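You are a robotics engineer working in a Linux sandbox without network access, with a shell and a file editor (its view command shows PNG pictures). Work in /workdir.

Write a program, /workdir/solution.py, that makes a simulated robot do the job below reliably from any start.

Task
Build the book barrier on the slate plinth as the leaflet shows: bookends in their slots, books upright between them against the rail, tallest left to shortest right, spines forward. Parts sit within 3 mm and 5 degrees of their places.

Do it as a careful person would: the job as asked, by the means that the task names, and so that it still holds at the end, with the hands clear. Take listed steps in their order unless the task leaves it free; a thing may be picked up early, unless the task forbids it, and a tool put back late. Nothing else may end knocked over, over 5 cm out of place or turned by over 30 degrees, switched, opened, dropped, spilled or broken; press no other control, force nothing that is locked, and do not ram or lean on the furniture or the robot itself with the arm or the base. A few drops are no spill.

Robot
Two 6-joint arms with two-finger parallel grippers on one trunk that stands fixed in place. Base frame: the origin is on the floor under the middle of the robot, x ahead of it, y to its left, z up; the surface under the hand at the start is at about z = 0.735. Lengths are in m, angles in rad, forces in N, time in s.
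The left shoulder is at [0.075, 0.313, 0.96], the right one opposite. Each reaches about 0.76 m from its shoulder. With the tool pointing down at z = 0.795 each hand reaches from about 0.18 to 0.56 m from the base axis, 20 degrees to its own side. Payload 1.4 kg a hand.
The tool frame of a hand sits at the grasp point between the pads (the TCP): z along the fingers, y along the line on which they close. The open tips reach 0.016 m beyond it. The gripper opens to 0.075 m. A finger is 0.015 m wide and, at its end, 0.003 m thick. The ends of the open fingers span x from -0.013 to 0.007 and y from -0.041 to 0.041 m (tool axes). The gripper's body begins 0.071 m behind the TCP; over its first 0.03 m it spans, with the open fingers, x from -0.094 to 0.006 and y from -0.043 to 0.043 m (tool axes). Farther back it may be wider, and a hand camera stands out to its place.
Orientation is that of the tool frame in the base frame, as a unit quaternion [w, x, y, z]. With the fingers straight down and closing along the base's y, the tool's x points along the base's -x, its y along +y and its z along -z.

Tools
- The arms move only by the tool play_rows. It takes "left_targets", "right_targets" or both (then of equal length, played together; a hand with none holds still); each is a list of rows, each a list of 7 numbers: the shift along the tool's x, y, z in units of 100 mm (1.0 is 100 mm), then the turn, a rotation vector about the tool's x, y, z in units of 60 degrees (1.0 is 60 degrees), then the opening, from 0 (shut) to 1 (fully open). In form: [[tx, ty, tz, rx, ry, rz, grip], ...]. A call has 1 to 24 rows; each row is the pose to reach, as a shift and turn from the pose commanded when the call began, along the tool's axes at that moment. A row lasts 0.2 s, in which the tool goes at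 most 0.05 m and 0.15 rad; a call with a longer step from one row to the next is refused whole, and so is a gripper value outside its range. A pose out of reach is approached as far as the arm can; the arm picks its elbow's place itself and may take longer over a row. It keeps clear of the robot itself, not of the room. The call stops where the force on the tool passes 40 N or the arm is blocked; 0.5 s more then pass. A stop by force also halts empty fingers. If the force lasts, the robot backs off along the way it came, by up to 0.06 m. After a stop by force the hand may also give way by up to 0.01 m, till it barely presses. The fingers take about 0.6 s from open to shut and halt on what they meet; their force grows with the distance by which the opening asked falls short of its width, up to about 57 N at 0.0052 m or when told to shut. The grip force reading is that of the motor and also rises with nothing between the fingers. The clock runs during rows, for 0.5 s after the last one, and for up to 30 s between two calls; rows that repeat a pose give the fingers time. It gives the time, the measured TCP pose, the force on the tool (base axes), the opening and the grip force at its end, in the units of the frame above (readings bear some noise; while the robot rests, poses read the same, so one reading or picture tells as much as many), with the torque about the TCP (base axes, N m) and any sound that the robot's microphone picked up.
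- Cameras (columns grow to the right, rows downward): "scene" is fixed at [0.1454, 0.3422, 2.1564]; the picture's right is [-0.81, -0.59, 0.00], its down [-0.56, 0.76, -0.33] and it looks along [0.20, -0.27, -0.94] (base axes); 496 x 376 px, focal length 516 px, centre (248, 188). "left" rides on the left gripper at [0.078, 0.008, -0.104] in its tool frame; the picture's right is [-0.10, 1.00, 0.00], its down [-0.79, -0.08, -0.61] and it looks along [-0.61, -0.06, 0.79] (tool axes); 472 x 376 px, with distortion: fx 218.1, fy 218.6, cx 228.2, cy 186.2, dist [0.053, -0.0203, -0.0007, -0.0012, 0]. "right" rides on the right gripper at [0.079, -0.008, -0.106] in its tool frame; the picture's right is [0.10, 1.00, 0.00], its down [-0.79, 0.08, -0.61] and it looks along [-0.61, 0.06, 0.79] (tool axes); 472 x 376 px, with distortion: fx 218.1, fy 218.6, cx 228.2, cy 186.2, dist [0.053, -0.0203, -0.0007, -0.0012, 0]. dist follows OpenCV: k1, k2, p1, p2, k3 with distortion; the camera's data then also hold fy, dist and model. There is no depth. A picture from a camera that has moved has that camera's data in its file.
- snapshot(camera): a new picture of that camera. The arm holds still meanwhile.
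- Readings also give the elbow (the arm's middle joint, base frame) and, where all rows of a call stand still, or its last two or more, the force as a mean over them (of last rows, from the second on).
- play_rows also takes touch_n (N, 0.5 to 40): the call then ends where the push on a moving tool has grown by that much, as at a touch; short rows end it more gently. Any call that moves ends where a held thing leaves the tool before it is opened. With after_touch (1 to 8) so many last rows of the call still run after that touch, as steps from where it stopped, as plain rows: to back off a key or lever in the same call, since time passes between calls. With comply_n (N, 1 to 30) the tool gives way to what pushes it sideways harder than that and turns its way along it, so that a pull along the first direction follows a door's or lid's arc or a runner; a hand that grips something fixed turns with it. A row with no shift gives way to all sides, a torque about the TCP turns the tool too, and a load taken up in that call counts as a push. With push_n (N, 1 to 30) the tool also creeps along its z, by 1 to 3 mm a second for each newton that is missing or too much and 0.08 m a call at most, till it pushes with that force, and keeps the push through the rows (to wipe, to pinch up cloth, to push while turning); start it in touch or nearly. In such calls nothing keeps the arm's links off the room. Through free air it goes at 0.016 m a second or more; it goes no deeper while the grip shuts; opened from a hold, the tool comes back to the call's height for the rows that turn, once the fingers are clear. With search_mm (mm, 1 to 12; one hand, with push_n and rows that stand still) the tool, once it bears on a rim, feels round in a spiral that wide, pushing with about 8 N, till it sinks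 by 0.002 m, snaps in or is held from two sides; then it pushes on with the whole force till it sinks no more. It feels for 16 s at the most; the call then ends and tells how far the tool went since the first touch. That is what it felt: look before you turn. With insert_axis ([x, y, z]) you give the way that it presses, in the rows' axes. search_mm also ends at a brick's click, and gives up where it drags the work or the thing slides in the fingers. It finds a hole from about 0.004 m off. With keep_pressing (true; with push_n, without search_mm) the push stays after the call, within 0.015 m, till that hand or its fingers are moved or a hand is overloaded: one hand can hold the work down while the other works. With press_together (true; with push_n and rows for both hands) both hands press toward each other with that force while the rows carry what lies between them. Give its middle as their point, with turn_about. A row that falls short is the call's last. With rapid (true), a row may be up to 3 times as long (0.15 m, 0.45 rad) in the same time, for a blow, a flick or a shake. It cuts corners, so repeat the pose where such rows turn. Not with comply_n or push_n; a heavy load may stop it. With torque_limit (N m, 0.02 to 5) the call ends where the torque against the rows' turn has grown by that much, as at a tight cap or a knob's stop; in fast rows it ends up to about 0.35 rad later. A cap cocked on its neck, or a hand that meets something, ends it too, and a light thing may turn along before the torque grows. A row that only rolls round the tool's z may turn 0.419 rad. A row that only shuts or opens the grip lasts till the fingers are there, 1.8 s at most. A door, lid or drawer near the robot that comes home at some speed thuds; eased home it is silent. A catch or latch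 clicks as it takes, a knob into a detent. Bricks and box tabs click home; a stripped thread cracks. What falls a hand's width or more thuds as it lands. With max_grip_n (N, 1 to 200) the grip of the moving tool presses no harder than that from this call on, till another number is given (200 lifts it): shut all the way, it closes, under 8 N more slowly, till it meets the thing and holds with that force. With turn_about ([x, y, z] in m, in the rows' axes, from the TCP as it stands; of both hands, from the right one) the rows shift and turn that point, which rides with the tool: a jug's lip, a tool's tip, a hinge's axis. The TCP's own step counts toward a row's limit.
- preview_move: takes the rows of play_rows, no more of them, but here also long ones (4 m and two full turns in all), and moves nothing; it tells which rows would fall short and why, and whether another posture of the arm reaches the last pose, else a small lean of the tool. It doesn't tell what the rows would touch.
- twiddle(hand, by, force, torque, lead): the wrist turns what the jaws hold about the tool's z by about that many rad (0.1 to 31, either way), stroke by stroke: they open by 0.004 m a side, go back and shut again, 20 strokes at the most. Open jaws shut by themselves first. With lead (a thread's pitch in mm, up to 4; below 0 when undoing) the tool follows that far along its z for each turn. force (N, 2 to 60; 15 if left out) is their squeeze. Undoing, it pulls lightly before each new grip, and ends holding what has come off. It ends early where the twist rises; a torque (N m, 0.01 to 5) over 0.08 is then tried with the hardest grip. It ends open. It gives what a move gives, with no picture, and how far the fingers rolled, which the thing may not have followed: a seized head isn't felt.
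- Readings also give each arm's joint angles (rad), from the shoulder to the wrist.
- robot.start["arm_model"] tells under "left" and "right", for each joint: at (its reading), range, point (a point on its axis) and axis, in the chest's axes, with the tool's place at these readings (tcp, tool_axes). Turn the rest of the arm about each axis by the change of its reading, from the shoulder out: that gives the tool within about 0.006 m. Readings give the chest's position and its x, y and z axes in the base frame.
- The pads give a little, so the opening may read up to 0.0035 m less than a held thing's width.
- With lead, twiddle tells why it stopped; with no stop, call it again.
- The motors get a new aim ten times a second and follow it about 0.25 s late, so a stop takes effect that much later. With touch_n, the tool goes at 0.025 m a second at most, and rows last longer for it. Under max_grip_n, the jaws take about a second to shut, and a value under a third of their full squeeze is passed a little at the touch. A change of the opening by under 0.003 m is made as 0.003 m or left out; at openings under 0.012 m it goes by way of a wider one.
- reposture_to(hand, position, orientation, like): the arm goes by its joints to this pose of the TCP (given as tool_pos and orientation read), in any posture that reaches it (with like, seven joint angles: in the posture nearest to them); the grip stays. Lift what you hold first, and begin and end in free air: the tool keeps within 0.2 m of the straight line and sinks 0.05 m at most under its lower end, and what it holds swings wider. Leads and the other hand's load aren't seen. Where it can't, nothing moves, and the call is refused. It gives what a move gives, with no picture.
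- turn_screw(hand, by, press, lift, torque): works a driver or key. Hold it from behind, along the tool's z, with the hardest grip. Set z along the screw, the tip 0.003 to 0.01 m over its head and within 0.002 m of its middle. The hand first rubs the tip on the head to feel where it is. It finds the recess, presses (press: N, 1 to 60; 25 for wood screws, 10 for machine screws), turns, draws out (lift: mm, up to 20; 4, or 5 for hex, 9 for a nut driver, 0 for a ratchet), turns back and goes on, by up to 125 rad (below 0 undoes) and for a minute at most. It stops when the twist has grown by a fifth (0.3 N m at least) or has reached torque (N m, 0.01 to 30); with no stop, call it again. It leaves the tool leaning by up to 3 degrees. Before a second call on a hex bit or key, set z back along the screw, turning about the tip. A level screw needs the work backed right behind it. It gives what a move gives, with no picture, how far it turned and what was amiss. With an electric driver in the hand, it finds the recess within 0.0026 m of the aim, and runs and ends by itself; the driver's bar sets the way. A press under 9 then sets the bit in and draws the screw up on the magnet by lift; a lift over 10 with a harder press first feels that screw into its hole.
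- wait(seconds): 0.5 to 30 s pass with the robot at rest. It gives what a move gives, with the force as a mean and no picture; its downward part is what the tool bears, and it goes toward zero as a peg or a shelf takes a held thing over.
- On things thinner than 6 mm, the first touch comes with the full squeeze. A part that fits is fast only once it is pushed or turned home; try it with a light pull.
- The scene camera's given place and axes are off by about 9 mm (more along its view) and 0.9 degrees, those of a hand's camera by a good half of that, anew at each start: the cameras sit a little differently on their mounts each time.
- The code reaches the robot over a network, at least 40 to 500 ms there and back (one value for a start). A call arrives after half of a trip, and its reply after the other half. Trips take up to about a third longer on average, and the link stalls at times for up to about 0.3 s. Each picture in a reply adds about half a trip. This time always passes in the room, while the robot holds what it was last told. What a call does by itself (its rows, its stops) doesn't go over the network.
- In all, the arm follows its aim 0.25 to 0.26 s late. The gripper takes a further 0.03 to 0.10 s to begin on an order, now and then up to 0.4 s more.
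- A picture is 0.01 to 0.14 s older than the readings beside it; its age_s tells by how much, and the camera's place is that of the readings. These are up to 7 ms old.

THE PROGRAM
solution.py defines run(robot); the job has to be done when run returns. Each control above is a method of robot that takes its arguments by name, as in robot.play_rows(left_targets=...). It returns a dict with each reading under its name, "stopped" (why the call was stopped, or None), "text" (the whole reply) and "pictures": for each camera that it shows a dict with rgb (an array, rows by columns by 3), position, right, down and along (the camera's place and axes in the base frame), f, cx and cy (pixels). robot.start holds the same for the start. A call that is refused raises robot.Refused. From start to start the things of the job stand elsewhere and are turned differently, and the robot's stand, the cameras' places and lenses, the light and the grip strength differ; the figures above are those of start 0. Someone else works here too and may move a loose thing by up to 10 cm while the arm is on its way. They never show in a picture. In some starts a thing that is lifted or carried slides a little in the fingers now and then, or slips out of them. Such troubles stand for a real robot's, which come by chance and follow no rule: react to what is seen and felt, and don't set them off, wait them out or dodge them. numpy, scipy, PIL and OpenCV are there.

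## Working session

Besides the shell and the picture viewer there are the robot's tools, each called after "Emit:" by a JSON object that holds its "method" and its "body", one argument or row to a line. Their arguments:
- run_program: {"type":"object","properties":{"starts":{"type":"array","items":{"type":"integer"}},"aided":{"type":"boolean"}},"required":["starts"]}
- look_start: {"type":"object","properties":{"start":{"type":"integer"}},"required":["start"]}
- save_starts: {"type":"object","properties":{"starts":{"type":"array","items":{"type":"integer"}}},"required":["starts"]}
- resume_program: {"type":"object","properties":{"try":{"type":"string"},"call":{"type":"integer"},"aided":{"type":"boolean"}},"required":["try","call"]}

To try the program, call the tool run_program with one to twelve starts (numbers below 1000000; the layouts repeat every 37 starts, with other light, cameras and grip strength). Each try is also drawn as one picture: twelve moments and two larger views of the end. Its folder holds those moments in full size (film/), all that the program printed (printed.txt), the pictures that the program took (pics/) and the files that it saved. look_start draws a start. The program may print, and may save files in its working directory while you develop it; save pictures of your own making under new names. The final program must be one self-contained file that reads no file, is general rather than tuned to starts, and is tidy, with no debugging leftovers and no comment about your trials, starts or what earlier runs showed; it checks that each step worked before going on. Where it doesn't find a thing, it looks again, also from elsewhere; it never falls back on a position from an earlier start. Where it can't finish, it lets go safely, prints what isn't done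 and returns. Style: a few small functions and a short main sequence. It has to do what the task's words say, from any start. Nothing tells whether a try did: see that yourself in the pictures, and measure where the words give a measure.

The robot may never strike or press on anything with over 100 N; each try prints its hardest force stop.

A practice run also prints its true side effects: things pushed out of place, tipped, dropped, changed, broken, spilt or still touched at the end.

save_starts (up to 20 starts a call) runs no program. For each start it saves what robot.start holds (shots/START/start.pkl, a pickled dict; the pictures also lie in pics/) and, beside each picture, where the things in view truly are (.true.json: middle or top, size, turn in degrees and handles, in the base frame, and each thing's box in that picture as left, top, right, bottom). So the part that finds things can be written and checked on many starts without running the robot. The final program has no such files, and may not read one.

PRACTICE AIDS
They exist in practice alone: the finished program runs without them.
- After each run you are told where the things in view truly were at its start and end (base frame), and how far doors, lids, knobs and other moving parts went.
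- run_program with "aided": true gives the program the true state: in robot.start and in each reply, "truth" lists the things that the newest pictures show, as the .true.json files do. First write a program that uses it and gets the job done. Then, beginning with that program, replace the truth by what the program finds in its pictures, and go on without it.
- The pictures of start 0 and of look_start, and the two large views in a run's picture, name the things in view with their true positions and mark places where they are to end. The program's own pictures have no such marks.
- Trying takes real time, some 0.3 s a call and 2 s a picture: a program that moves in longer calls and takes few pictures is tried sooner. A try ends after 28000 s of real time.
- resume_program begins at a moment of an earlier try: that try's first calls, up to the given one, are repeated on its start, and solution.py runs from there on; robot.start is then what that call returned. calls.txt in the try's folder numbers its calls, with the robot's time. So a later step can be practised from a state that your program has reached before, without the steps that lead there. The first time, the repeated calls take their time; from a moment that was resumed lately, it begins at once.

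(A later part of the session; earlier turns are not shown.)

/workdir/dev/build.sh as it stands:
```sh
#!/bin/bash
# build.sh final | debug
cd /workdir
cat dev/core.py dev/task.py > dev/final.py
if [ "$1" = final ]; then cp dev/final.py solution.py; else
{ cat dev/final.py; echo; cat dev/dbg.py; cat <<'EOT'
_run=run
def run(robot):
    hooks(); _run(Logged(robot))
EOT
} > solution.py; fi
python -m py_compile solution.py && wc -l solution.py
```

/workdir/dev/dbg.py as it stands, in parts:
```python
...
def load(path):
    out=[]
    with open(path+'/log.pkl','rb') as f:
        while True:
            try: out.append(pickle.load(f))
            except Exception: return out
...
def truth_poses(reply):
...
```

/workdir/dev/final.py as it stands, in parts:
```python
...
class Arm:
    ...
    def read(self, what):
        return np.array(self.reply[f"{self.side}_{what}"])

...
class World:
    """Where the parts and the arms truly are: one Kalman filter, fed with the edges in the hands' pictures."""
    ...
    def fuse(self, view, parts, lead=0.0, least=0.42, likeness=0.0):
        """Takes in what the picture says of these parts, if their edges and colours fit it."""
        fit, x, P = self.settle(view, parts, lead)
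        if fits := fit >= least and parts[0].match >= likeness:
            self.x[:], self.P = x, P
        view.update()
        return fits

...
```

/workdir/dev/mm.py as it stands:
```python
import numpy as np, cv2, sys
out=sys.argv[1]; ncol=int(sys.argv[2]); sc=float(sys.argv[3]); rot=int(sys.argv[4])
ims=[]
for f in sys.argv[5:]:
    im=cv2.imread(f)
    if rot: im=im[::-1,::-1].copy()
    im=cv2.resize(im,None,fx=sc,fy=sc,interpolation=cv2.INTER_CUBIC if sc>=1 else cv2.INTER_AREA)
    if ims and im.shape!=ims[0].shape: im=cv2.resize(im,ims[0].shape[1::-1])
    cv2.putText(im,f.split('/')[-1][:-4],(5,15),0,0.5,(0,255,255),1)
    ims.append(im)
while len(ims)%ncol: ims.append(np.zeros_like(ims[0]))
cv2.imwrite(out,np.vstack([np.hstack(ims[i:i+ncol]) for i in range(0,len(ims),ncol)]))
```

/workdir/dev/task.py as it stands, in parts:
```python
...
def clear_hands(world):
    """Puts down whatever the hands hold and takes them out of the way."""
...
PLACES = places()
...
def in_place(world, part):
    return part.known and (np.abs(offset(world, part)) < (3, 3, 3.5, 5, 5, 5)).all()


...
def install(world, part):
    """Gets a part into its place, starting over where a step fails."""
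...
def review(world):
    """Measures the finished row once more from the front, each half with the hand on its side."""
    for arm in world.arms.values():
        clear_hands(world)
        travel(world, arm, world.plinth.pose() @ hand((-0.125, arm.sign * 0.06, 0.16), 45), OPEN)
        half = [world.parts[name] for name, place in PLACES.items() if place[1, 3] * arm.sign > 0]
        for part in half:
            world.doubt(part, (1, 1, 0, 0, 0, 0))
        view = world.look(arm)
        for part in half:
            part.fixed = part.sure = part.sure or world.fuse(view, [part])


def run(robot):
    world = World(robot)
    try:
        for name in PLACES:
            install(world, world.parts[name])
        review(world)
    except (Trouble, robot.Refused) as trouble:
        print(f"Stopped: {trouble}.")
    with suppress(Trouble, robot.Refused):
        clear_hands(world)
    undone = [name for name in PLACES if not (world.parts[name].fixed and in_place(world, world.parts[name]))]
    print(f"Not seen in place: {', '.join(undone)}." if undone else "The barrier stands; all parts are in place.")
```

View /workdir/runs/023_start22/film.png

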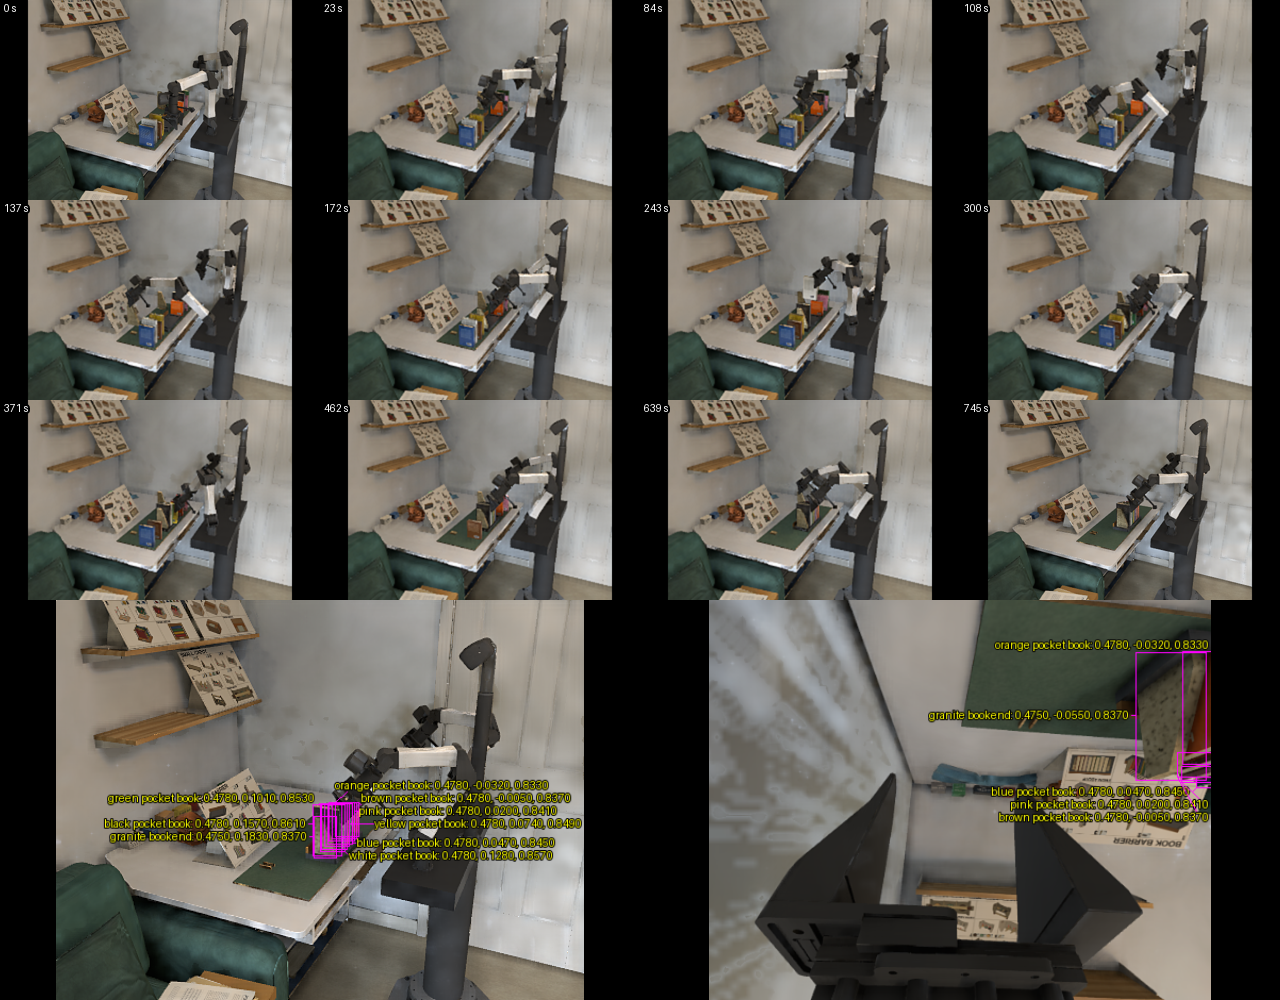

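```bash
cd /workdir; cat > dev/a3.py <<'EOF'
import sys
exec(open('/workdir/dev/final.py').read()); exec(open('/workdir/dev/dbg.py').read())
log=load(sys.argv[1]); n=0; last=None
for name,kw,r in log:
    if name=='note': continue
    if name!='start': n+=1
    T=truth_poses(r)
    if 'plinth' in T:
        s=(tuple(T['plinth']['centre']),T['plinth']['yaw'])
        if s!=last: print(n,name,s)
        last=s
EOF
python dev/a3.py runs/023_start3; python dev/a3.py runs/023_start22; cat runs/023_start3/printed.txt; ls runs/023_start3 | grep -v '^v[0-9]'; python dev/mm.py /tmp/a.jpg 2 0.8 0 runs/023_start22/v521.jpg runs/023_start22/v524.jpg
```

```text
2 play_rows ((0.43, 0.064, 0.77), -90.0)
413 play_rows ((0.431, 0.064, 0.77), -90.0)
3 play_rows ((0.48, 0.064, 0.77), -90.0)
The barrier stands; all parts are in place.
calls.txt
ck_black.pkl
ck_blue.pkl
ck_brown.pkl
ck_green.pkl
ck_left.pkl
ck_orange.pkl
ck_pink.pkl
ck_right.pkl
ck_white.pkl
ck_yellow.pkl
film
film.png
log.pkl
notes.txt
pics
printed.txt
solution.py
```

View /tmp/a.jpg

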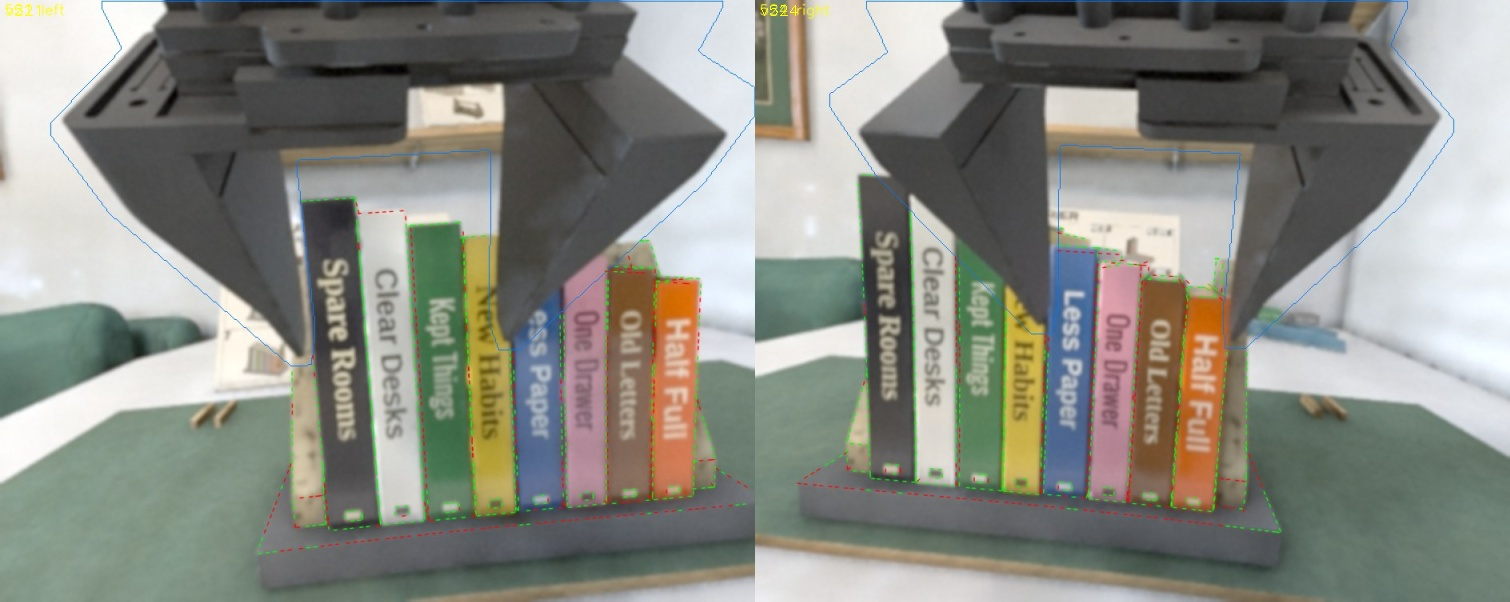

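```bash
cd /workdir; grep -n -A45 '^#400 ' runs/023_start3/notes.txt | cut -c1-220; cat > dev/a3.py <<'EOF'
import sys
exec(open('/workdir/dev/final.py').read()); exec(open('/workdir/dev/dbg.py').read())
log=load(sys.argv[1]); n=0; last=None
for name,kw,r in log:
    if name=='note': continue
    if name!='start': n+=1
    T=truth_poses(r)
    if 'plinth' in T and n>380: print(n,name,T['plinth']['centre'],end='; ')
EOF
python dev/a3.py runs/023_start3
```

```text
778:#400 r at [320.7 -30.1 878.4] err [ 1.9  1.2 -1.6] [-0.1  0.2  0.3] F [1.4 0.4 0.8] g 0.0406
779-#401 look right placed=True plih:106/0.44/0.44 blak:105/0.74/0.27 whie:100/0.63/0.47 gren:93/0.75/0.52 yelw:76/0.80/0.36 blue:63/0.74/0.31 pink:51/0.67/0.33 bron:35/0.33/0.18 orae:85/0.84/0.10 lefd:13/0.76/0.58 rigd:
780-      off orange [-32.3  -0.4   0.    0.    0.   -0.3]
781-      orange: est [-32.8 -97.1  89. ] rot [ 0.   0.  -0.3]  true [-33. -97.  89.] yaw 0.0 tilt 0  diff [ 0.2 -0.1  0. ]
782->> push_home orange
783-#402 r at [319.8 -30.5 878.7]  F [-0.1  1.  -0.7] g 0.0115
784-#403 r at [323.8 -29.8 877.9] err [-0.   1.4  1.9] [ 0.3 -0.   0.2] F [-1.   0.2  0.9] g 0.0115
785-#404 r at [323.8 -31.1 876.3] err [0.  0.2 0.3] [ 0.1 -0.   0.1] F [0.  0.5 0.8] g 0.0115
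786-#405 r at [340.6 -30.2 877.4] err [0.5 0.3 1.4] [ 0.1 -0.4 -0.1] F [-1.3 -0.3  0.2] g 0.0115
787-#406 look right placed=True plih:109/0.38/0.33 blak:71/0.77/0.29 whie:109/0.60/0.42 gren:108/0.76/0.40 yelw:100/0.73/0.30 blue:88/0.70/0.22 pink:71/0.65/0.27 bron:40/0.31/0.14 orae:62/0.89/0.14 rigd:75/0.69/0.60
788-      off orange [-19.2  -0.1   0.    0.    0.    0.3]
789-      orange: est [-19.7 -96.8  89. ] rot [0.  0.  0.3]  true [-21. -97.  89.] yaw 0.0 tilt 0  diff [1.3 0.2 0. ]
790-#407 r at [348.6 -30.7 877.8] err [ 0.5 -0.5  1.8] [ 0.2 -0.7 -0.2] F [-1.4 -1.7  0.7] g 0.0115
791-#408 look right placed=True plih:119/0.55/0.44 blak:63/0.80/0.31 whie:116/0.59/0.50 gren:111/0.77/0.52 yelw:103/0.68/0.39 blue:98/0.68/0.33 pink:78/0.64/0.41 bron:67/0.30/0.22 orae:87/0.83/0.24 rigd:78/0.65/0.57
792-      off orange [-9.8 -0.4  0.   0.   0.  -0.5]
793-      orange: est [-10.3 -97.1  89. ] rot [ 0.   0.  -0.5]  true [-12. -97.  89.] yaw 0.0 tilt 0  diff [ 1.7 -0.1  0. ]
794-#409 r at [355.6 -30.8 877.5] err [-0.5 -0.5  1.5] [ 0.1 -0.6 -0.2] F [-1.5 -1.1  0. ] g 0.0115
795-#410 look right placed=True plih:122/0.47/0.34 blak:59/0.80/0.35 whie:119/0.62/0.42 gren:115/0.70/0.44 yelw:110/0.68/0.27 blue:102/0.64/0.25 pink:83/0.65/0.33 bron:72/0.53/0.21 orae:85/0.84/0.17 rigd:77/0.64/0.58
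796-      off orange [-2.6 -0.5  0.   0.   0.  -0.4]
797-      orange: est [ -3.1 -97.2  89. ] rot [ 0.   0.  -0.4]  true [ -5. -97.  89.] yaw 0.0 tilt 0  diff [ 1.9 -0.2  0. ]
798-#411 r at [360.8 -30.  873.5] err [-4.2  0.3 -2.5] [-0.2  0.5  0.5] F [-2.8 -0.4 -0.3] g 0.0115
799-#412 look right placed=True plih:125/0.53/0.41 blak:58/0.80/0.35 whie:120/0.56/0.49 gren:118/0.75/0.47 yelw:109/0.68/0.36 blue:103/0.69/0.30 pink:83/0.62/0.39 bron:72/0.53/0.21 orae:58/0.82/0.20 rigd:80/0.69/0.56
800-      off orange [3.1 0.4 0.  0.  0.  0.7]
801-      orange: est [  2.6 -96.3  89. ] rot [0.  0.  0.7]  true [ -1. -97.  90.] yaw 0.0 tilt 1  diff [ 3.6  0.7 -1. ]
802-#413 r at [333.9 -30.3 883.6] err [ 0.9  1.7 -2.4] [-0.1  0.1  0.1] F [0.7 0.1 0. ] g 0.0115
803-#414 look right placed=True plih:117/0.50/0.43 blak:118/0.81/0.25 whie:106/0.64/0.45 gren:110/0.78/0.48 yelw:98/0.77/0.34 blue:88/0.73/0.28 pink:70/0.66/0.39 bron:66/0.57/0.23 orae:55/0.77/0.19 rigd:78/0.67/0.59
804-      off orange [0.5 0.  0.  0.  0.  0.7]
805-      orange: est [  0.  -96.7  89. ] rot [0.  0.  0.7]  true [ -3. -97.  89.] yaw 0.0 tilt 0  diff [3.  0.3 0. ]
806-== done orange [0.5 0.  0.  0.  0.  0.7] cpu 151 wall 799
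807-checkpoint orange at call 414
808->> install right bookend
809-#415 r at [ 300.6 -380.1 1027.6] err [ 0.6 -0.1 -2.4] [ 0.1 -0.2 -0.1] F [ 0.5  1.6 -0.3] g 0.0745
810->> inspect right bookend
811-#416 r at [ 546.4 -203.9  956.9] err [-1.4 -2.3 -2.1] [-0.2  0.8  0.3] F [-1.6 -1.3 -0.1] g 0.0745
812-#417 look right placed=False rigd:103/0.76/0.92
813-      right bookend: est [ 174.3 -269.8   82.5] rot [ 0.   0.  -0.6]  true [ 169. -270.   82.] yaw 0.0 tilt 0  diff [5.3 0.2 0.5]
814->> grip_end right bookend
815-#418 r at [ 588.1 -201.2  914.3] err [-2.  -0.7  0.3] [-0.   0.5 -0.2] F [-1.4  0.3 -0.6] g 0.0745
816-#419 look right placed=False rigd:87/0.88/0.82
817-      right bookend: est [ 171.4 -271.9   82.5] rot [ 0.   0.  -0.3]  true [ 169. -270.   82.] yaw 0.0 tilt 0  diff [ 2.4 -1.9  0.5]
818-#420 r at [ 624.  -201.   901.4] err [-0.1  1.5  1.4] [-0.2  0.1 -0.3] F [-1.4 -0.6 -1.2] g 0.0395
819-#421 r at [ 626.3 -202.5  901.3] err [ 2.1 -0.1  1.3] [ 0.1 -0.5  0.1] F [-0.3 -0.7  0.4] g 0.0395
820-#422 r at [ 624.2 -202.9  898.6] err [ 0.1 -0.4 -1.4] [ 0.  -0.   0.1] F [ 0.4  1.1 -0.5] g 0.0395
821->> pick_up right bookend
822-#423 r at [ 623.3 -202.9  897.9]  F [-0.4  0.2  0. ] g 0.0178
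823-#424 look right placed=False rigd:98/0.82/0.88?
381 snapshot [0.43, 0.064, 0.77]; 382 play_rows [0.43, 0.064, 0.77]; 383 play_rows [0.43, 0.064, 0.77]; 384 play_rows [0.43, 0.064, 0.77]; 385 snapshot [0.43, 0.064, 0.77]; 386 play_rows [0.43, 0.064, 0.77]; 387 snapshot [0.43, 0.064, 0.77]; 388 play_rows [0.43, 0.064, 0.77]; 389 snapshot [0.43, 0.064, 0.77]; 390 play_rows [0.43, 0.064, 0.77]; 391 snapshot [0.43, 0.064, 0.77]; 392 play_rows [0.43, 0.064, 0.77]; 393 snapshot [0.43, 0.064, 0.77]; 394 play_rows [0.43, 0.064, 0.77]; 395 play_rows [0.43, 0.064, 0.77]; 396 play_rows [0.43, 0.064, 0.77]; 397 snapshot [0.43, 0.064, 0.77]; 398 play_rows [0.43, 0.064, 0.77]; 399 play_rows [0.43, 0.064, 0.77]; 400 play_rows [0.43, 0.064, 0.77]; 401 snapshot [0.43, 0.064, 0.77]; 402 play_rows [0.43, 0.064, 0.77]; 403 play_rows [0.43, 0.064, 0.77]; 404 play_rows [0.43, 0.064, 0.77]; 405 play_rows [0.43, 0.064, 0.77]; 406 snapshot [0.43, 0.064, 0.77]; 407 play_rows [0.43, 0.064, 0.77]; 408 snapshot [0.43, 0.064, 0.77]; 409 play_rows [0.43, 0.064, 0.77]; 410 snapshot [0.43, 0.064, 0.77]; 411 play_rows [0.43, 0.064, 0.77]; 412 snapshot [0.43, 0.064, 0.77]; 413 play_rows [0.431, 0.064, 0.77]; 414 snapshot [0.431, 0.064, 0.77]; 415 play_rows [0.431, 0.064, 0.77]; 416 play_rows [0.431, 0.064, 0.77]; 417 snapshot [0.431, 0.064, 0.77]; 418 play_rows [0.431, 0.064, 0.77]; 419 snapshot [0.431, 0.064, 0.77]; 420 play_rows [0.431, 0.064, 0.77]; 421 play_rows [0.431, 0.064, 0.77]; 422 play_rows [0.431, 0.064, 0.77]; 423 play_rows [0.431, 0.064, 0.77]; 424 snapshot [0.431, 0.064, 0.77]; 425 play_rows [0.431, 0.064, 0.77]; 426 snapshot [0.431, 0.064, 0.77]; 427 play_rows [0.431, 0.064, 0.77]; 428 snapshot [0.431, 0.064, 0.77]; 429 play_rows [0.431, 0.064, 0.77]; 430 snapshot [0.431, 0.064, 0.77];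 431 play_rows [0.431, 0.064, 0.77]; 432 snapshot [0.431, 0.064, 0.77]; 433 play_rows [0.431, 0.064, 0.77]; 434 snapshot [0.431, 0.064, 0.77]; 435 play_rows [0.431, 0.064, 0.77]; 436 snapshot [0.431, 0.064, 0.77]; 437 play_rows [0.431, 0.064, 0.77]; 438 snapshot [0.431, 0.064, 0.77]; 439 play_rows [0.431, 0.064, 0.77]; 440 play_rows [0.431, 0.064, 0.77]; 441 play_rows [0.431, 0.064, 0.77]; 442 play_rows [0.431, 0.064, 0.77]; 443 snapshot [0.431, 0.064, 0.77]; 444 play_rows [0.431, 0.064, 0.77]; 445 play_rows [0.431, 0.064, 0.77]; 446 play_rows [0.431, 0.064, 0.77]; 447 snapshot [0.431, 0.064, 0.77]; 448 play_rows [0.431, 0.064, 0.77]; 449 play_rows [0.431, 0.064, 0.77]; 450 play_rows [0.431, 0.064, 0.77]; 451 snapshot [0.431, 0.064, 0.77]; 452 play_rows [0.431, 0.064, 0.77]; 453 play_rows [0.431, 0.064, 0.77]; 454 snapshot [0.431, 0.064, 0.77]; 455 play_rows [0.431, 0.064, 0.77]; 456 play_rows [0.431, 0.064, 0.77]; 457 snapshot [0.431, 0.064, 0.77]; 458 play_rows [0.431, 0.064, 0.77]; 
```

```bash
cd /workdir; python - <<'EOF'
s=open('dev/task.py').read()
s=s.replace("""            part.fixed = part.sure = part.sure or world.fuse(view, [part])
""","""            part.fixed = part.sure = part.sure or world.fuse(view, [part], least=0.28, likeness=0.15)
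""")
a=s.index("def run(robot):")
s=s[:a]+'''def undone(world):
    return [name for name in PLACES if not (world.parts[name].fixed and in_place(world, world.parts[name]))]


def run(robot):
    world = World(robot)
    try:
        for _ in range(2):
            if names := undone(world):
                for name in names:
                    install(world, world.parts[name])
                review(world)
    except (Trouble, robot.Refused) as trouble:
        print(f"Stopped: {trouble}.")
    with suppress(Trouble, robot.Refused):
        clear_hands(world)
    names = undone(world)
    print(f"Not seen in place: {', '.join(names)}." if names else "The barrier stands; all parts are in place.")
'''
open('dev/task.py','w').write(s)
EOF
dev/build.sh debug; nproc
```

```text
1263 solution.py
2
```

Emit:
{"method": "run_program", "body": {
  "starts": [14,16,4,7,11,64],
  "aided": true
}}

```text
start 14: the program ran to its end; ended at 664 s after 465 calls; force stops 0; side effects: none; picture: runs/024_start14/film.png
truly, at the start (base frame, m): granite bookend middle [0.6, 0.284, 0.826], turned -90.0 degrees; granite bookend middle [0.6, -0.256, 0.826], turned -90.0 degrees; black pocket book middle [0.437, -0.249, 0.837], turned -90.0 degrees; white pocket book middle [0.437, 0.338, 0.833], turned -90.0 degrees; green pocket book middle [0.437, -0.371, 0.829], turned -90.0 degrees; yellow pocket book middle [0.437, 0.216, 0.825], turned -90.0 degrees; blue pocket book middle [0.425, 0.399, 0.821], turned -90.0 degrees; pink pocket book middle [0.425, -0.31, 0.817], turned -90.0 degrees; brown pocket book middle [0.425, 0.277, 0.813], turned -90.0 degrees; orange pocket book middle [0.425, -0.188, 0.809], turned -90.0 degrees
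truly, at the end (base frame, m): granite bookend middle [0.425, 0.134, 0.837], turned -90.0 degrees; granite bookend middle [0.425, -0.105, 0.837], turned -90.0 degrees; black pocket book middle [0.428, 0.109, 0.861], turned -90.0 degrees; white pocket book middle [0.428, 0.079, 0.857], turned -90.0 degrees; green pocket book middle [0.428, 0.051, 0.853], turned -90.0 degrees; yellow pocket book middle [0.428, 0.024, 0.849], turned -90.0 degrees; blue pocket book middle [0.428, -0.003, 0.845], turned -90.0 degrees; pink pocket book middle [0.428, -0.029, 0.841], turned -90.0 degrees; brown pocket book middle [0.428, -0.055, 0.837], turned -90.0 degrees; orange pocket book middle [0.428, -0.082, 0.833], turned -90.0 degrees
truly, parts that move: brown shipping box left bottom flap turns from 90 (shut) to 0 (open) degrees: 0 at the start, 0 to 0 on the way, 0 at the end
The barrier stands; all parts are in place.

start 16: the program ran to its end; ended at 189 s after 117 calls; force stops 0; side effects: none; picture: runs/024_start16/film.png
truly, at the start (base frame, m): granite bookend middle [0.65, 0.284, 0.826], turned -90.0 degrees; granite bookend middle [0.65, -0.256, 0.826], turned -90.0 degrees; black pocket book middle [0.487, -0.249, 0.837], turned -90.0 degrees; white pocket book middle [0.487, 0.338, 0.833], turned -90.0 degrees; green pocket book middle [0.487, -0.371, 0.829], turned -90.0 degrees; yellow pocket book middle [0.487, 0.216, 0.825], turned -90.0 degrees; blue pocket book middle [0.475, 0.399, 0.821], turned -90.0 degrees; pink pocket book middle [0.475, -0.31, 0.817], turned -90.0 degrees; brown pocket book middle [0.475, 0.277, 0.813], turned -90.0 degrees; orange pocket book middle [0.475, -0.188, 0.809], turned -90.0 degrees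; brown shipping box back bottom flap middle [0.411, -0.291, 0.612], turned to 0.0 degrees (shut 90.0, open 0.0)
truly, at the end (base frame, m): granite bookend middle [0.475, 0.133, 0.837], turned -90.0 degrees; granite bookend middle [0.65, -0.256, 0.826], turned -90.0 degrees; black pocket book middle [0.478, 0.108, 0.861], turned -90.0 degrees; white pocket book middle [0.487, 0.338, 0.833], turned -90.0 degrees; green pocket book middle [0.487, -0.371, 0.829], turned -90.0 degrees; yellow pocket book middle [0.487, 0.216, 0.825], turned -90.0 degrees; blue pocket book middle [0.475, 0.399, 0.821], turned -90.0 degrees; pink pocket book middle [0.475, -0.31, 0.817], turned -90.0 degrees; brown pocket book middle [0.475, 0.277, 0.813], turned -90.0 degrees; orange pocket book middle [0.475, -0.188, 0.809], turned -90.0 degrees
truly, parts that move: brown shipping box back bottom flap turns from 90 (shut) to 0 (open) degrees: 0 at the start, 0 to 0 on the way, 0 at the end; brown shipping box left bottom flap turns from 90 (shut) to 0 (open) degrees: 0 at the start, 0 to 0 on the way, 0 at the end; brown shipping box front bottom flap turns from 90 (shut) to 0 (open) degrees: 0 at the start, 0 to 0 on the way, 0 at the end
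Starting over with the left bookend: the left arm cannot reach.
Starting over with the white: the left arm cannot reach.
Starting over with the white: the left arm cannot reach.
Starting over with the white: the left arm cannot reach.
Starting over with the white: the left arm cannot reach.
Starting over with the white: the left arm cannot reach.
Starting over with the white: the left arm cannot reach.
Stopped: the white could not be placed.
Not seen in place: white, green, yellow, blue, pink, brown, orange, right bookend.

start 4: the program ran to its end; ended at 220 s after 122 calls; force stops 0; side effects: none; picture: runs/024_start4/film.png
truly, at the start (base frame, m): granite bookend middle [0.6, 0.334, 0.826], turned -90.0 degrees; granite bookend middle [0.6, -0.206, 0.826], turned -90.0 degrees; black pocket book middle [0.437, -0.199, 0.837], turned -90.0 degrees; white pocket book middle [0.437, 0.388, 0.833], turned -90.0 degrees; green pocket book middle [0.437, -0.321, 0.829], turned -90.0 degrees; yellow pocket book middle [0.437, 0.266, 0.825], turned -90.0 degrees; blue pocket book middle [0.425, 0.449, 0.821], turned -90.0 degrees; pink pocket book middle [0.425, -0.26, 0.817], turned -90.0 degrees; brown pocket book middle [0.425, 0.327, 0.813], turned -90.0 degrees; orange pocket book middle [0.425, -0.138, 0.809], turned -90.0 degrees; slate plinth middle [0.43, 0.064, 0.77], turned -90.0 degrees; green project board middle [0.505, 0.064, 0.745], turned -90.0 degrees; old mobile phone middle [0.376, 0.209, 0.619], turned 0.0 degrees; small brown board middle [0.458, 0.299, 0.604], turned 0.0 degrees; brown shipping box back bottom flap middle [0.361, -0.241, 0.612], turned to 0.0 degrees (shut 90.0, open 0.0)
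truly, at the end (base frame, m): granite bookend middle [0.425, 0.184, 0.837], turned -90.0 degrees; granite bookend middle [0.6, -0.206, 0.826], turned -90.0 degrees; black pocket book middle [0.428, 0.158, 0.861], turned -90.0 degrees; white pocket book middle [0.437, 0.388, 0.833], turned -90.0 degrees; green pocket book middle [0.437, -0.321, 0.829], turned -90.0 degrees; yellow pocket book middle [0.437, 0.266, 0.825], turned -90.0 degrees; blue pocket book middle [0.425, 0.449, 0.821], turned -90.0 degrees; pink pocket book middle [0.425, -0.26, 0.817], turned -90.0 degrees; brown pocket book middle [0.425, 0.327, 0.813], turned -90.0 degrees; orange pocket book middle [0.425, -0.138, 0.809], turned -90.0 degrees; slate plinth middle [0.43, 0.064, 0.77], turned -90.0 degrees; brown shipping box back bottom flap middle [0.361, -0.241, 0.612], turned to 0.0 degrees (shut 90.0, open 0.0); old mobile phone middle [0.376, 0.209, 0.619], turned 0.0 degrees
truly, parts that move: brown shipping box back bottom flap turns from 90 (shut) to 0 (open) degrees: 0 at the start, 0 to 0 on the way, 0 at the end; brown shipping box left bottom flap turns from 90 (shut) to 0 (open) degrees: 0 at the start, 0 to 0 on the way, 0 at the end
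Starting over with the left bookend: the right arm cannot reach.
Starting over with the white: the right arm cannot reach.
Starting over with the white: the right arm cannot reach.
Starting over with the white: the right arm cannot reach.
Starting over with the white: the right arm cannot reach.
Starting over with the white: the right arm cannot reach.
Starting over with the white: the right arm cannot reach.
Stopped: the white could not be placed.
Not seen in place: white, green, yellow, blue, pink, brown, orange, right bookend.

start 7: the program ran to its end; ended at 730 s after 433 calls; force stops 0; side effects: none; picture: runs/024_start7/film.png
truly, at the start (base frame, m): granite bookend middle [0.6, 0.334, 0.826], turned -90.0 degrees; granite bookend middle [0.6, -0.206, 0.826], turned -90.0 degrees; black pocket book middle [0.437, -0.199, 0.837], turned -90.0 degrees; white pocket book middle [0.437, 0.388, 0.833], turned -90.0 degrees; green pocket book middle [0.437, -0.321, 0.829], turned -90.0 degrees; yellow pocket book middle [0.437, 0.266, 0.825], turned -90.0 degrees; blue pocket book middle [0.425, 0.449, 0.821], turned -90.0 degrees; pink pocket book middle [0.425, -0.26, 0.817], turned -90.0 degrees; brown pocket book middle [0.425, 0.327, 0.813], turned -90.0 degrees; orange pocket book middle [0.425, -0.138, 0.809], turned -90.0 degrees
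truly, at the end (base frame, m): granite bookend middle [0.425, 0.183, 0.837], turned -90.0 degrees; granite bookend middle [0.426, -0.056, 0.837], turned -90.0 degrees; black pocket book middle [0.428, 0.158, 0.861], turned -90.0 degrees; white pocket book middle [0.428, 0.129, 0.857], turned -90.0 degrees; green pocket book middle [0.428, 0.1, 0.853], turned -90.0 degrees; yellow pocket book middle [0.428, 0.074, 0.849], turned -90.0 degrees; blue pocket book middle [0.428, 0.048, 0.845], turned -90.0 degrees; pink pocket book middle [0.428, 0.02, 0.841], turned -90.0 degrees; brown pocket book middle [0.428, -0.006, 0.837], turned -90.0 degrees; orange pocket book middle [0.428, -0.033, 0.833], turned -90.0 degrees; slate plinth middle [0.43, 0.064, 0.77], turned -90.0 degrees
truly, parts that move: brown shipping box left bottom flap turns from 90 (shut) to 0 (open) degrees: 0 at the start, 0 to 0 on the way, 0 at the end; brown shipping box front bottom flap turns from 90 (shut) to 0 (open) degrees: 0 at the start, 0 to 0 on the way, 0 at the end
The barrier stands; all parts are in place.

start 11: the program ran to its end; ended at 203 s after 117 calls; force stops 0; side effects: none; picture: runs/024_start11/film.png
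truly, at the start (base frame, m): granite bookend middle [0.6, 0.334, 0.826], turned -90.0 degrees; granite bookend middle [0.6, -0.206, 0.826], turned -90.0 degrees; black pocket book middle [0.437, -0.199, 0.837], turned -90.0 degrees; white pocket book middle [0.437, 0.388, 0.833], turned -90.0 degrees; green pocket book middle [0.437, -0.321, 0.829], turned -90.0 degrees; yellow pocket book middle [0.437, 0.266, 0.825], turned -90.0 degrees; blue pocket book middle [0.425, 0.449, 0.821], turned -90.0 degrees; pink pocket book middle [0.425, -0.26, 0.817], turned -90.0 degrees; brown pocket book middle [0.425, 0.327, 0.813], turned -90.0 degrees; orange pocket book middle [0.425, -0.138, 0.809], turned -90.0 degrees; slate plinth middle [0.43, 0.064, 0.77], turned -90.0 degrees; green project board middle [0.505, 0.064, 0.745], turned -90.0 degrees; old mobile phone middle [0.376, 0.209, 0.619], turned 0.0 degrees; small brown board middle [0.458, 0.299, 0.604], turned 0.0 degrees
truly, at the end (base frame, m): granite bookend middle [0.425, 0.183, 0.837], turned -90.0 degrees; granite bookend middle [0.6, -0.206, 0.826], turned -90.0 degrees; black pocket book middle [0.428, 0.159, 0.861], turned -90.0 degrees; white pocket book middle [0.437, 0.388, 0.833], turned -90.0 degrees; green pocket book middle [0.437, -0.321, 0.829], turned -90.0 degrees; yellow pocket book middle [0.437, 0.266, 0.825], turned -90.0 degrees; blue pocket book middle [0.425, 0.449, 0.821], turned -90.0 degrees; pink pocket book middle [0.425, -0.26, 0.817], turned -90.0 degrees; brown pocket book middle [0.425, 0.327, 0.813], turned -90.0 degrees; orange pocket book middle [0.425, -0.138, 0.809], turned -90.0 degrees; slate plinth middle [0.43, 0.064, 0.77], turned -90.0 degrees; old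 mobile phone middle [0.376, 0.209, 0.619], turned 0.0 degrees
Starting over with the left bookend: the left arm cannot reach.
Starting over with the white: the left arm cannot reach.
Starting over with the white: the left arm cannot reach.
Starting over with the white: the left arm cannot reach.
Starting over with the white: the left arm cannot reach.
Starting over with the white: the left arm cannot reach.
Starting over with the white: the left arm cannot reach.
Stopped: the white could not be placed.
Not seen in place: white, green, yellow, blue, pink, brown, orange, right bookend.

start 64: the program ran to its end; ended at 651 s after 462 calls; force stops 0; side effects: none; picture: runs/024_start64/film.png
truly, at the start (base frame, m): granite bookend middle [0.65, 0.334, 0.826], turned -90.0 degrees; granite bookend middle [0.65, -0.206, 0.826], turned -90.0 degrees; black pocket book middle [0.487, -0.199, 0.837], turned -90.0 degrees; white pocket book middle [0.487, 0.388, 0.833], turned -90.0 degrees; green pocket book middle [0.487, -0.321, 0.829], turned -90.0 degrees; yellow pocket book middle [0.487, 0.266, 0.825], turned -90.0 degrees; blue pocket book middle [0.475, 0.449, 0.821], turned -90.0 degrees; pink pocket book middle [0.475, -0.26, 0.817], turned -90.0 degrees; brown pocket book middle [0.475, 0.327, 0.813], turned -90.0 degrees; orange pocket book middle [0.475, -0.138, 0.809], turned -90.0 degrees; brown shipping box back bottom flap middle [0.411, -0.241, 0.612], turned to 0.0 degrees (shut 90.0, open 0.0)
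truly, at the end (base frame, m): granite bookend middle [0.475, 0.183, 0.837], turned -90.0 degrees; granite bookend middle [0.475, -0.056, 0.837], turned -90.0 degrees; black pocket book middle [0.478, 0.157, 0.861], turned -90.0 degrees; white pocket book middle [0.478, 0.128, 0.857], turned -90.0 degrees; green pocket book middle [0.478, 0.101, 0.853], turned -90.0 degrees; yellow pocket book middle [0.478, 0.074, 0.849], turned -90.0 degrees; blue pocket book middle [0.478, 0.045, 0.845], turned -90.0 degrees; pink pocket book middle [0.478, 0.019, 0.841], turned -90.0 degrees; brown pocket book middle [0.478, -0.006, 0.837], turned -90.0 degrees; orange pocket book middle [0.478, -0.034, 0.833], turned -90.0 degrees; slate plinth middle [0.48, 0.064, 0.77], turned -90.0 degrees
truly, parts that move: brown shipping box back bottom flap turns from 90 (shut) to 0 (open) degrees: 0 at the start, 0 to 0 on the way, 0 at the end; brown shipping box left bottom flap turns from 90 (shut) to 0 (open) degrees: 0 at the start, 0 to 0 on the way, 0 at the end; brown shipping box front bottom flap turns from 90 (shut) to 0 (open) degrees: 0 at the start, 0 to 0 on the way, 0 at the end
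The barrier stands; all parts are in place.
```

```bash
cd /workdir; for s in 16 4 11; do echo == $s; grep -n -B7 -A6 -m2 'PRINT' runs/024_start$s/notes.txt | cut -c1-330 | grep -v look; done
```

```text
== 16
38-#22 r at [ 398.5 -250.1  969. ] err [-1.9 -2.5 -0. ] [0.1 0.6 0.1] F [-0.2 -0.2 -0.8] g 0.0749
40-      black: est [   7.7 -263.1   93. ] rot [0.  0.  0.4]  true [   7. -263.   93.] yaw 0.0 tilt 0  diff [ 0.7 -0.1  0. ]
41->> inspect white
42-#24 l at [587.6 149.2 969.5] err [-131.6   77.     0.5] [-0.9  0.3 -1.6] F [-1.9  0.6 -0.2] g 0.0749 left hand out of reach, approached as far as the arm can: row 6 (row 6: the arm can't take that pose from this posture; short by 0.004 m and 0.0 rad)
43-!! inspect the left arm cannot reach
44-!! survey the left arm cannot reach
45:PRINT Starting over with the left bookend: the left arm cannot reach.
46-#25 l at [ 300.9  376.6 1030.7] err [ 0.9 -3.4  0.7] [ 0.3 -0.1  0.5] F [ 0.7 -1.   0.6] g 0.0749
47-#26 r at [ 301.6 -380.  1027.7] err [ 1.6  0.  -2.3] [0.  0.4 0.1] F [-0.7  1.1  0. ] g 0.0749
48->> inspect left bookend
49-#27 l at [573.2 286.2 959.7] err [-4.3  2.   0.7] [0.3 0.2 0.2] F [-2.1  0.2 -0.8] g 0.0749
51-      left bookend: est [173.  271.2  82.5] rot [ 0.   0.  -0.2]  true [170. 270.  82.] yaw 0.0 tilt 0  diff [3.  1.2 0.5]
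--
197-== done black [ 0.4 -0.3  0.   0.   0.   0.4] cpu 45 wall 241
198-checkpoint black at call 104
199->> install white
200-#105 r at [ 301.  -380.  1029.5] err [ 1.  -0.  -0.5] [ 0.1  0.2 -0.1] F [-0.4  0.1 -0.1] g 0.0749
201->> inspect white
202-#106 l at [593.5 157.  987.4] err [-125.7   84.8   18.4] [-0.3 -2.6 -0.8] F [-0.8  0.7 -0.3] g 0.0749 left hand out of reach, approached as far as the arm can: row 11 (row 11: the arm can't take that pose from this posture; short by 0.039 m and 0.017 rad)
203-!! inspect the left arm cannot reach
204:PRINT Starting over with the white: the left arm cannot reach.
205-#107 l at [ 299.9  377.5 1026.7] err [-0.1 -2.5 -3.3] [ 0.4 -0.1  0.4] F [-0.6 -0.6  0.1] g 0.0749
206->> inspect white
207-#108 l at [594.7 155.1 983.5] err [-124.5   82.9   14.5] [-0.2 -2.7 -0.9] F [-1.9  0.4 -0.5] g 0.0749 left hand out of reach, approached as far as the arm can: row 10 (row 10: the arm can't take that pose from this posture; short by 0.003 m and 0.0 rad)
208-!! inspect the left arm cannot reach
209-PRINT Starting over with the white: the left arm cannot reach.
210-#109 l at [ 300.3  380.5 1029.8] err [ 0.3  0.5 -0.2] [ 0.5 -0.1  0.5] F [ 0.5 -0.5 -0.7] g 0.0749
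== 4
40-      black: est [   7.9 -263.3   93. ] rot [0.  0.  0.1]  true [   7. -263.   93.] yaw 0.0 tilt 0  diff [ 0.9 -0.3  0. ]
41->> inspect white
42-#24 r at [532.9 -67.4 969.2] err [-0.6 -0.3 -2.7] [0.  0.2 0.3] F [-1.6 -1.7 -1. ] g 0.075
43-#25 r at [557.2 -54.1 975.6] err [-163.9 -119.1    6.6] [ 0.6 -1.1  0.2] F [-1.5 -1.2 -0.7] g 0.075 right hand out of reach, approached as far as the arm can: row 1 (row 1: the arm can't take that pose from this posture; short by 0.011 m and 0.0 rad)
44-!! inspect the right arm cannot reach
45-!! survey the right arm cannot reach
46:PRINT Starting over with the left bookend: the right arm cannot reach.
47-#26 l at [ 299.   381.2 1028.9] err [-1.   1.2 -1.1] [-0.1  0.1  0.4] F [ 0.2 -0.7  0.4] g 0.075
48-#27 r at [ 297.1 -379.  1035.5] err [-2.9  1.   5.5] [-0.7  0.8 -0.2] F [ 0.1 -0.5  0.6] g 0.075
49->> inspect left bookend
50-#28 l at [534.9 336.2 959.1] err [-1.8  0.1  0.1] [-0.1  0.2 -0.4] F [-0.6  1.2 -0.6] g 0.075
52-      left bookend: est [172.6 269.5  82.5] rot [ 0.   0.  -0.1]  true [170. 270.  82.] yaw 0.0 tilt 0  diff [ 2.6 -0.5  0.5]
--
202-== done black [ 0.5 -1.1  0.   0.   0.  -1. ] cpu 43 wall 248
203-checkpoint black at call 109
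204->> install white
205-#110 r at [ 296.3 -378.  1034.8] err [-3.7  2.   4.8] [-1.   0.7  0. ] F [-0.8 -0.2 -0.6] g 0.075
206->> inspect white
207-#111 r at [568.  -86.9 996.4] err [-153.2 -151.9   27.4] [-3.5 -4.3  2.3] F [-2.8 -2.1 -1.4] g 0.075 right hand out of reach, approached as far as the arm can: row 11 (row 11: the arm can't take that pose from this posture; short by 0.011 m and 0.0 rad)
208-!! inspect the right arm cannot reach
209:PRINT Starting over with the white: the right arm cannot reach.
210-#112 r at [ 301.3 -379.2 1034.4] err [1.3 0.8 4.4] [-0.6  0.5 -0.2] F [ 0.5 -0.5  0.5] g 0.075
211->> inspect white
212-#113 r at [ 575.1  -99.4 1003. ] err [-146.1 -164.4   34. ] [-2.3 -4.7  0.9] F [-2.4 -1.5 -1.4] g 0.075 right hand out of reach, approached as far as the arm can: row 11 (row 11: the arm can't take that pose from this posture; short by 0.021 m and 0.0 rad)
213-!! inspect the right arm cannot reach
214-PRINT Starting over with the white: the right arm cannot reach.
215-#114 r at [ 298.4 -379.1 1031.7] err [-1.6  0.9  1.7] [-1.2  1.3 -0.3] F [1.2 0.9 1.5] g 0.075
== 11
37-#21 r at [ 343.2 -249.2  971. ] err [1.9 4.2 2. ] [ 0.  -0.1  0.2] F [ 0.1 -0.5  0.2] g 0.0751
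39-      pink: est [  -6.3 -323.5   73. ] rot [ 0.   0.  -0.1]  true [  -5. -324.   73.] yaw 0.0 tilt 0  diff [-1.3  0.5  0. ]
40->> inspect white
41-#23 l at [599.1 178.3 972.9] err [-92.5  59.7   3.9] [ 1.5 -0.6 -0.7] F [-1.8  1.1  0.3] g 0.0751 left hand out of reach, approached as far as the arm can: row 9 (row 9: the arm can't take that pose from this posture; short by 0.031 m and 0.0 rad)
42-!! inspect the left arm cannot reach
43-!! survey the left arm cannot reach
44:PRINT Starting over with the left bookend: the left arm cannot reach.
45-#24 l at [ 299.   376.1 1034.2] err [-1.  -3.9  4.2] [0.6 0.1 0.4] F [0.2 0.2 0.7] g 0.0751
46-#25 r at [ 303.8 -379.  1029.9] err [ 3.8  1.  -0.1] [-0.2  0.3 -0.4] F [ 0.3 -0.1  0.2] g 0.0751
47->> inspect left bookend
48-#26 l at [537.2 338.7 955.3] err [-2.7 -4.  -3.7] [0.4 0.4 0. ] F [-0.3 -1.4 -0.3] g 0.0751
50-      left bookend: est [173.7 270.   82.5] rot [ 0.   0.  -0.1]  true [170. 270.  82.] yaw 0.0 tilt 0  diff [3.7 0.  0.5]
--
198-== done black [0.8 0.2 0.  0.  0.  0. ] cpu 43 wall 250
199-checkpoint black at call 104
200->> install white
201-#105 r at [ 297.7 -382.7 1026.6] err [-2.3 -2.7 -3.4] [ 0.  -0.2 -0.4] F [-0.1  0.5 -1. ] g 0.0748
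202->> inspect white
203-#106 l at [603.5 178.1 981.7] err [-88.   59.5  12.7] [ 1.8 -2.6  0.3] F [-2.8  0.7 -0.2] g 0.0748 left hand out of reach, approached as far as the arm can: row 10 (row 10: the arm can't take that pose from this posture; short by 0.022 m and 0.0 rad)
204-!! inspect the left arm cannot reach
205:PRINT Starting over with the white: the left arm cannot reach.
206-#107 l at [ 299.9  380.9 1030.3] err [-0.1  0.9  0.3] [0.3 0.2 0.3] F [ 0.1 -0.7  0.5] g 0.0748
207->> inspect white
208-#108 l at [605.8 184.5 980. ] err [-85.7  65.9  11. ] [ 1.5 -2.4 -0.4] F [ 3.2 -0.7  0.5] g 0.0748 left hand out of reach, approached as far as the arm can: row 10 (row 10: the arm can't take that pose from this posture; short by 0.027 m and 0.017 rad)
209-!! inspect the left arm cannot reach
210-PRINT Starting over with the white: the left arm cannot reach.
211-#109 l at [ 299.8  378.9 1031.3] err [-0.2 -1.1  1.3] [ 0.4 -0.1  0.1] F [1. 1. 0.] g 0.0748
```

```bash
cd /workdir; for s in 14 16 4 7 11 64; do grep -E 'search (white|black|left|right)' runs/024_start$s/notes.txt | cut -c1-200; echo; done; python dev/mm.py /tmp/a.jpg 4 0.5 0 $(ls runs/024_start11/v0*.jpg | head -8)
```

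```text
      search black [(0.28, 0.437, -0.231), (0.26, 0.437, -0.245), (0.19, 0.545, -0.249)]
      search white [(0.38, 0.44, 0.35), (0.29, 0.792, 0.17), (0.28, 0.786, 0.041)]
      search left bookend [(0.36, 0.621, 0.312), (0.32, 0.612, 0.295), (0.31, 0.653, 0.342)]
      search right bookend [(0.31, 0.628, -0.25), (0.27, 0.637, -0.248), (0.12, 0.793, -0.043)]

      search black [(0.3, 0.486, -0.248), (0.27, 0.483, -0.23), (0.18, 0.583, -0.251)]
      search white [(0.48, 0.805, 0.072), (0.46, 0.811, -0.021), (0.46, 0.492, 0.34)]
      search left bookend [(0.43, 0.638, 0.284), (0.24, 0.596, 0.236), (0.15, 0.671, 0.314)]
      search right bookend [(0.51, 0.649, -0.252), (0.35, 0.628, -0.232), (0.26, 0.796, -0.059)]

      search black [(0.36, 0.431, -0.197), (0.11, 0.388, -0.098), (0.1, 0.446, -0.396)]
      search white [(0.45, 0.807, 0.065), (0.45, 0.805, -0.026), (0.4, 0.436, 0.388)]
      search left bookend [(0.42, 0.597, 0.336), (0.41, 0.603, 0.34), (0.31, 0.564, 0.302)]
      search right bookend [(0.45, 0.601, -0.203), (0.22, 0.796, -0.079), (0.21, 0.756, -0.127)]

      search black [(0.3, 0.436, -0.193), (0.13, 0.451, -0.503), (0.1, 0.448, -0.396)]
      search white [(0.34, 0.431, 0.389), (0.31, 0.787, 0.111), (0.31, 0.77, 0.211)]
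      search left bookend [(0.38, 0.594, 0.342), (0.35, 0.586, 0.332), (0.27, 0.63, 0.373)]
      search right bookend [(0.4, 0.6, -0.193), (0.3, 0.752, -0.006), (0.23, 0.747, 0.045)]

      search black [(0.35, 0.44, -0.192), (0.17, 0.367, -0.2), (0.13, 0.422, -0.078)]
      search white [(0.33, 0.778, 0.119), (0.33, 0.789, -0.013), (0.28, 0.809, 0.365)]
      search left bookend [(0.39, 0.6, 0.343), (0.39, 0.593, 0.335), (0.37, 0.628, 0.371)]
      search right bookend [(0.41, 0.605, -0.198), (0.41, 0.578, -0.176), (0.25, 0.76, 0.034)]

      search black [(0.32, 0.494, -0.188), (0.23, 0.584, -0.177), (0.18, 0.513, -0.214)]
      search white [(0.53, 0.479, 0.394), (0.15, 0.763, 0.267), (0.12, 0.766, 0.288)]
      search left bookend [(0.43, 0.648, 0.351), (0.32, 0.63, 0.329), (0.22, 0.688, 0.382)]
      search right bookend [(0.48, 0.654, -0.189), (0.27, 0.718, -0.231), (0.19, 0.777, -0.074)]
```

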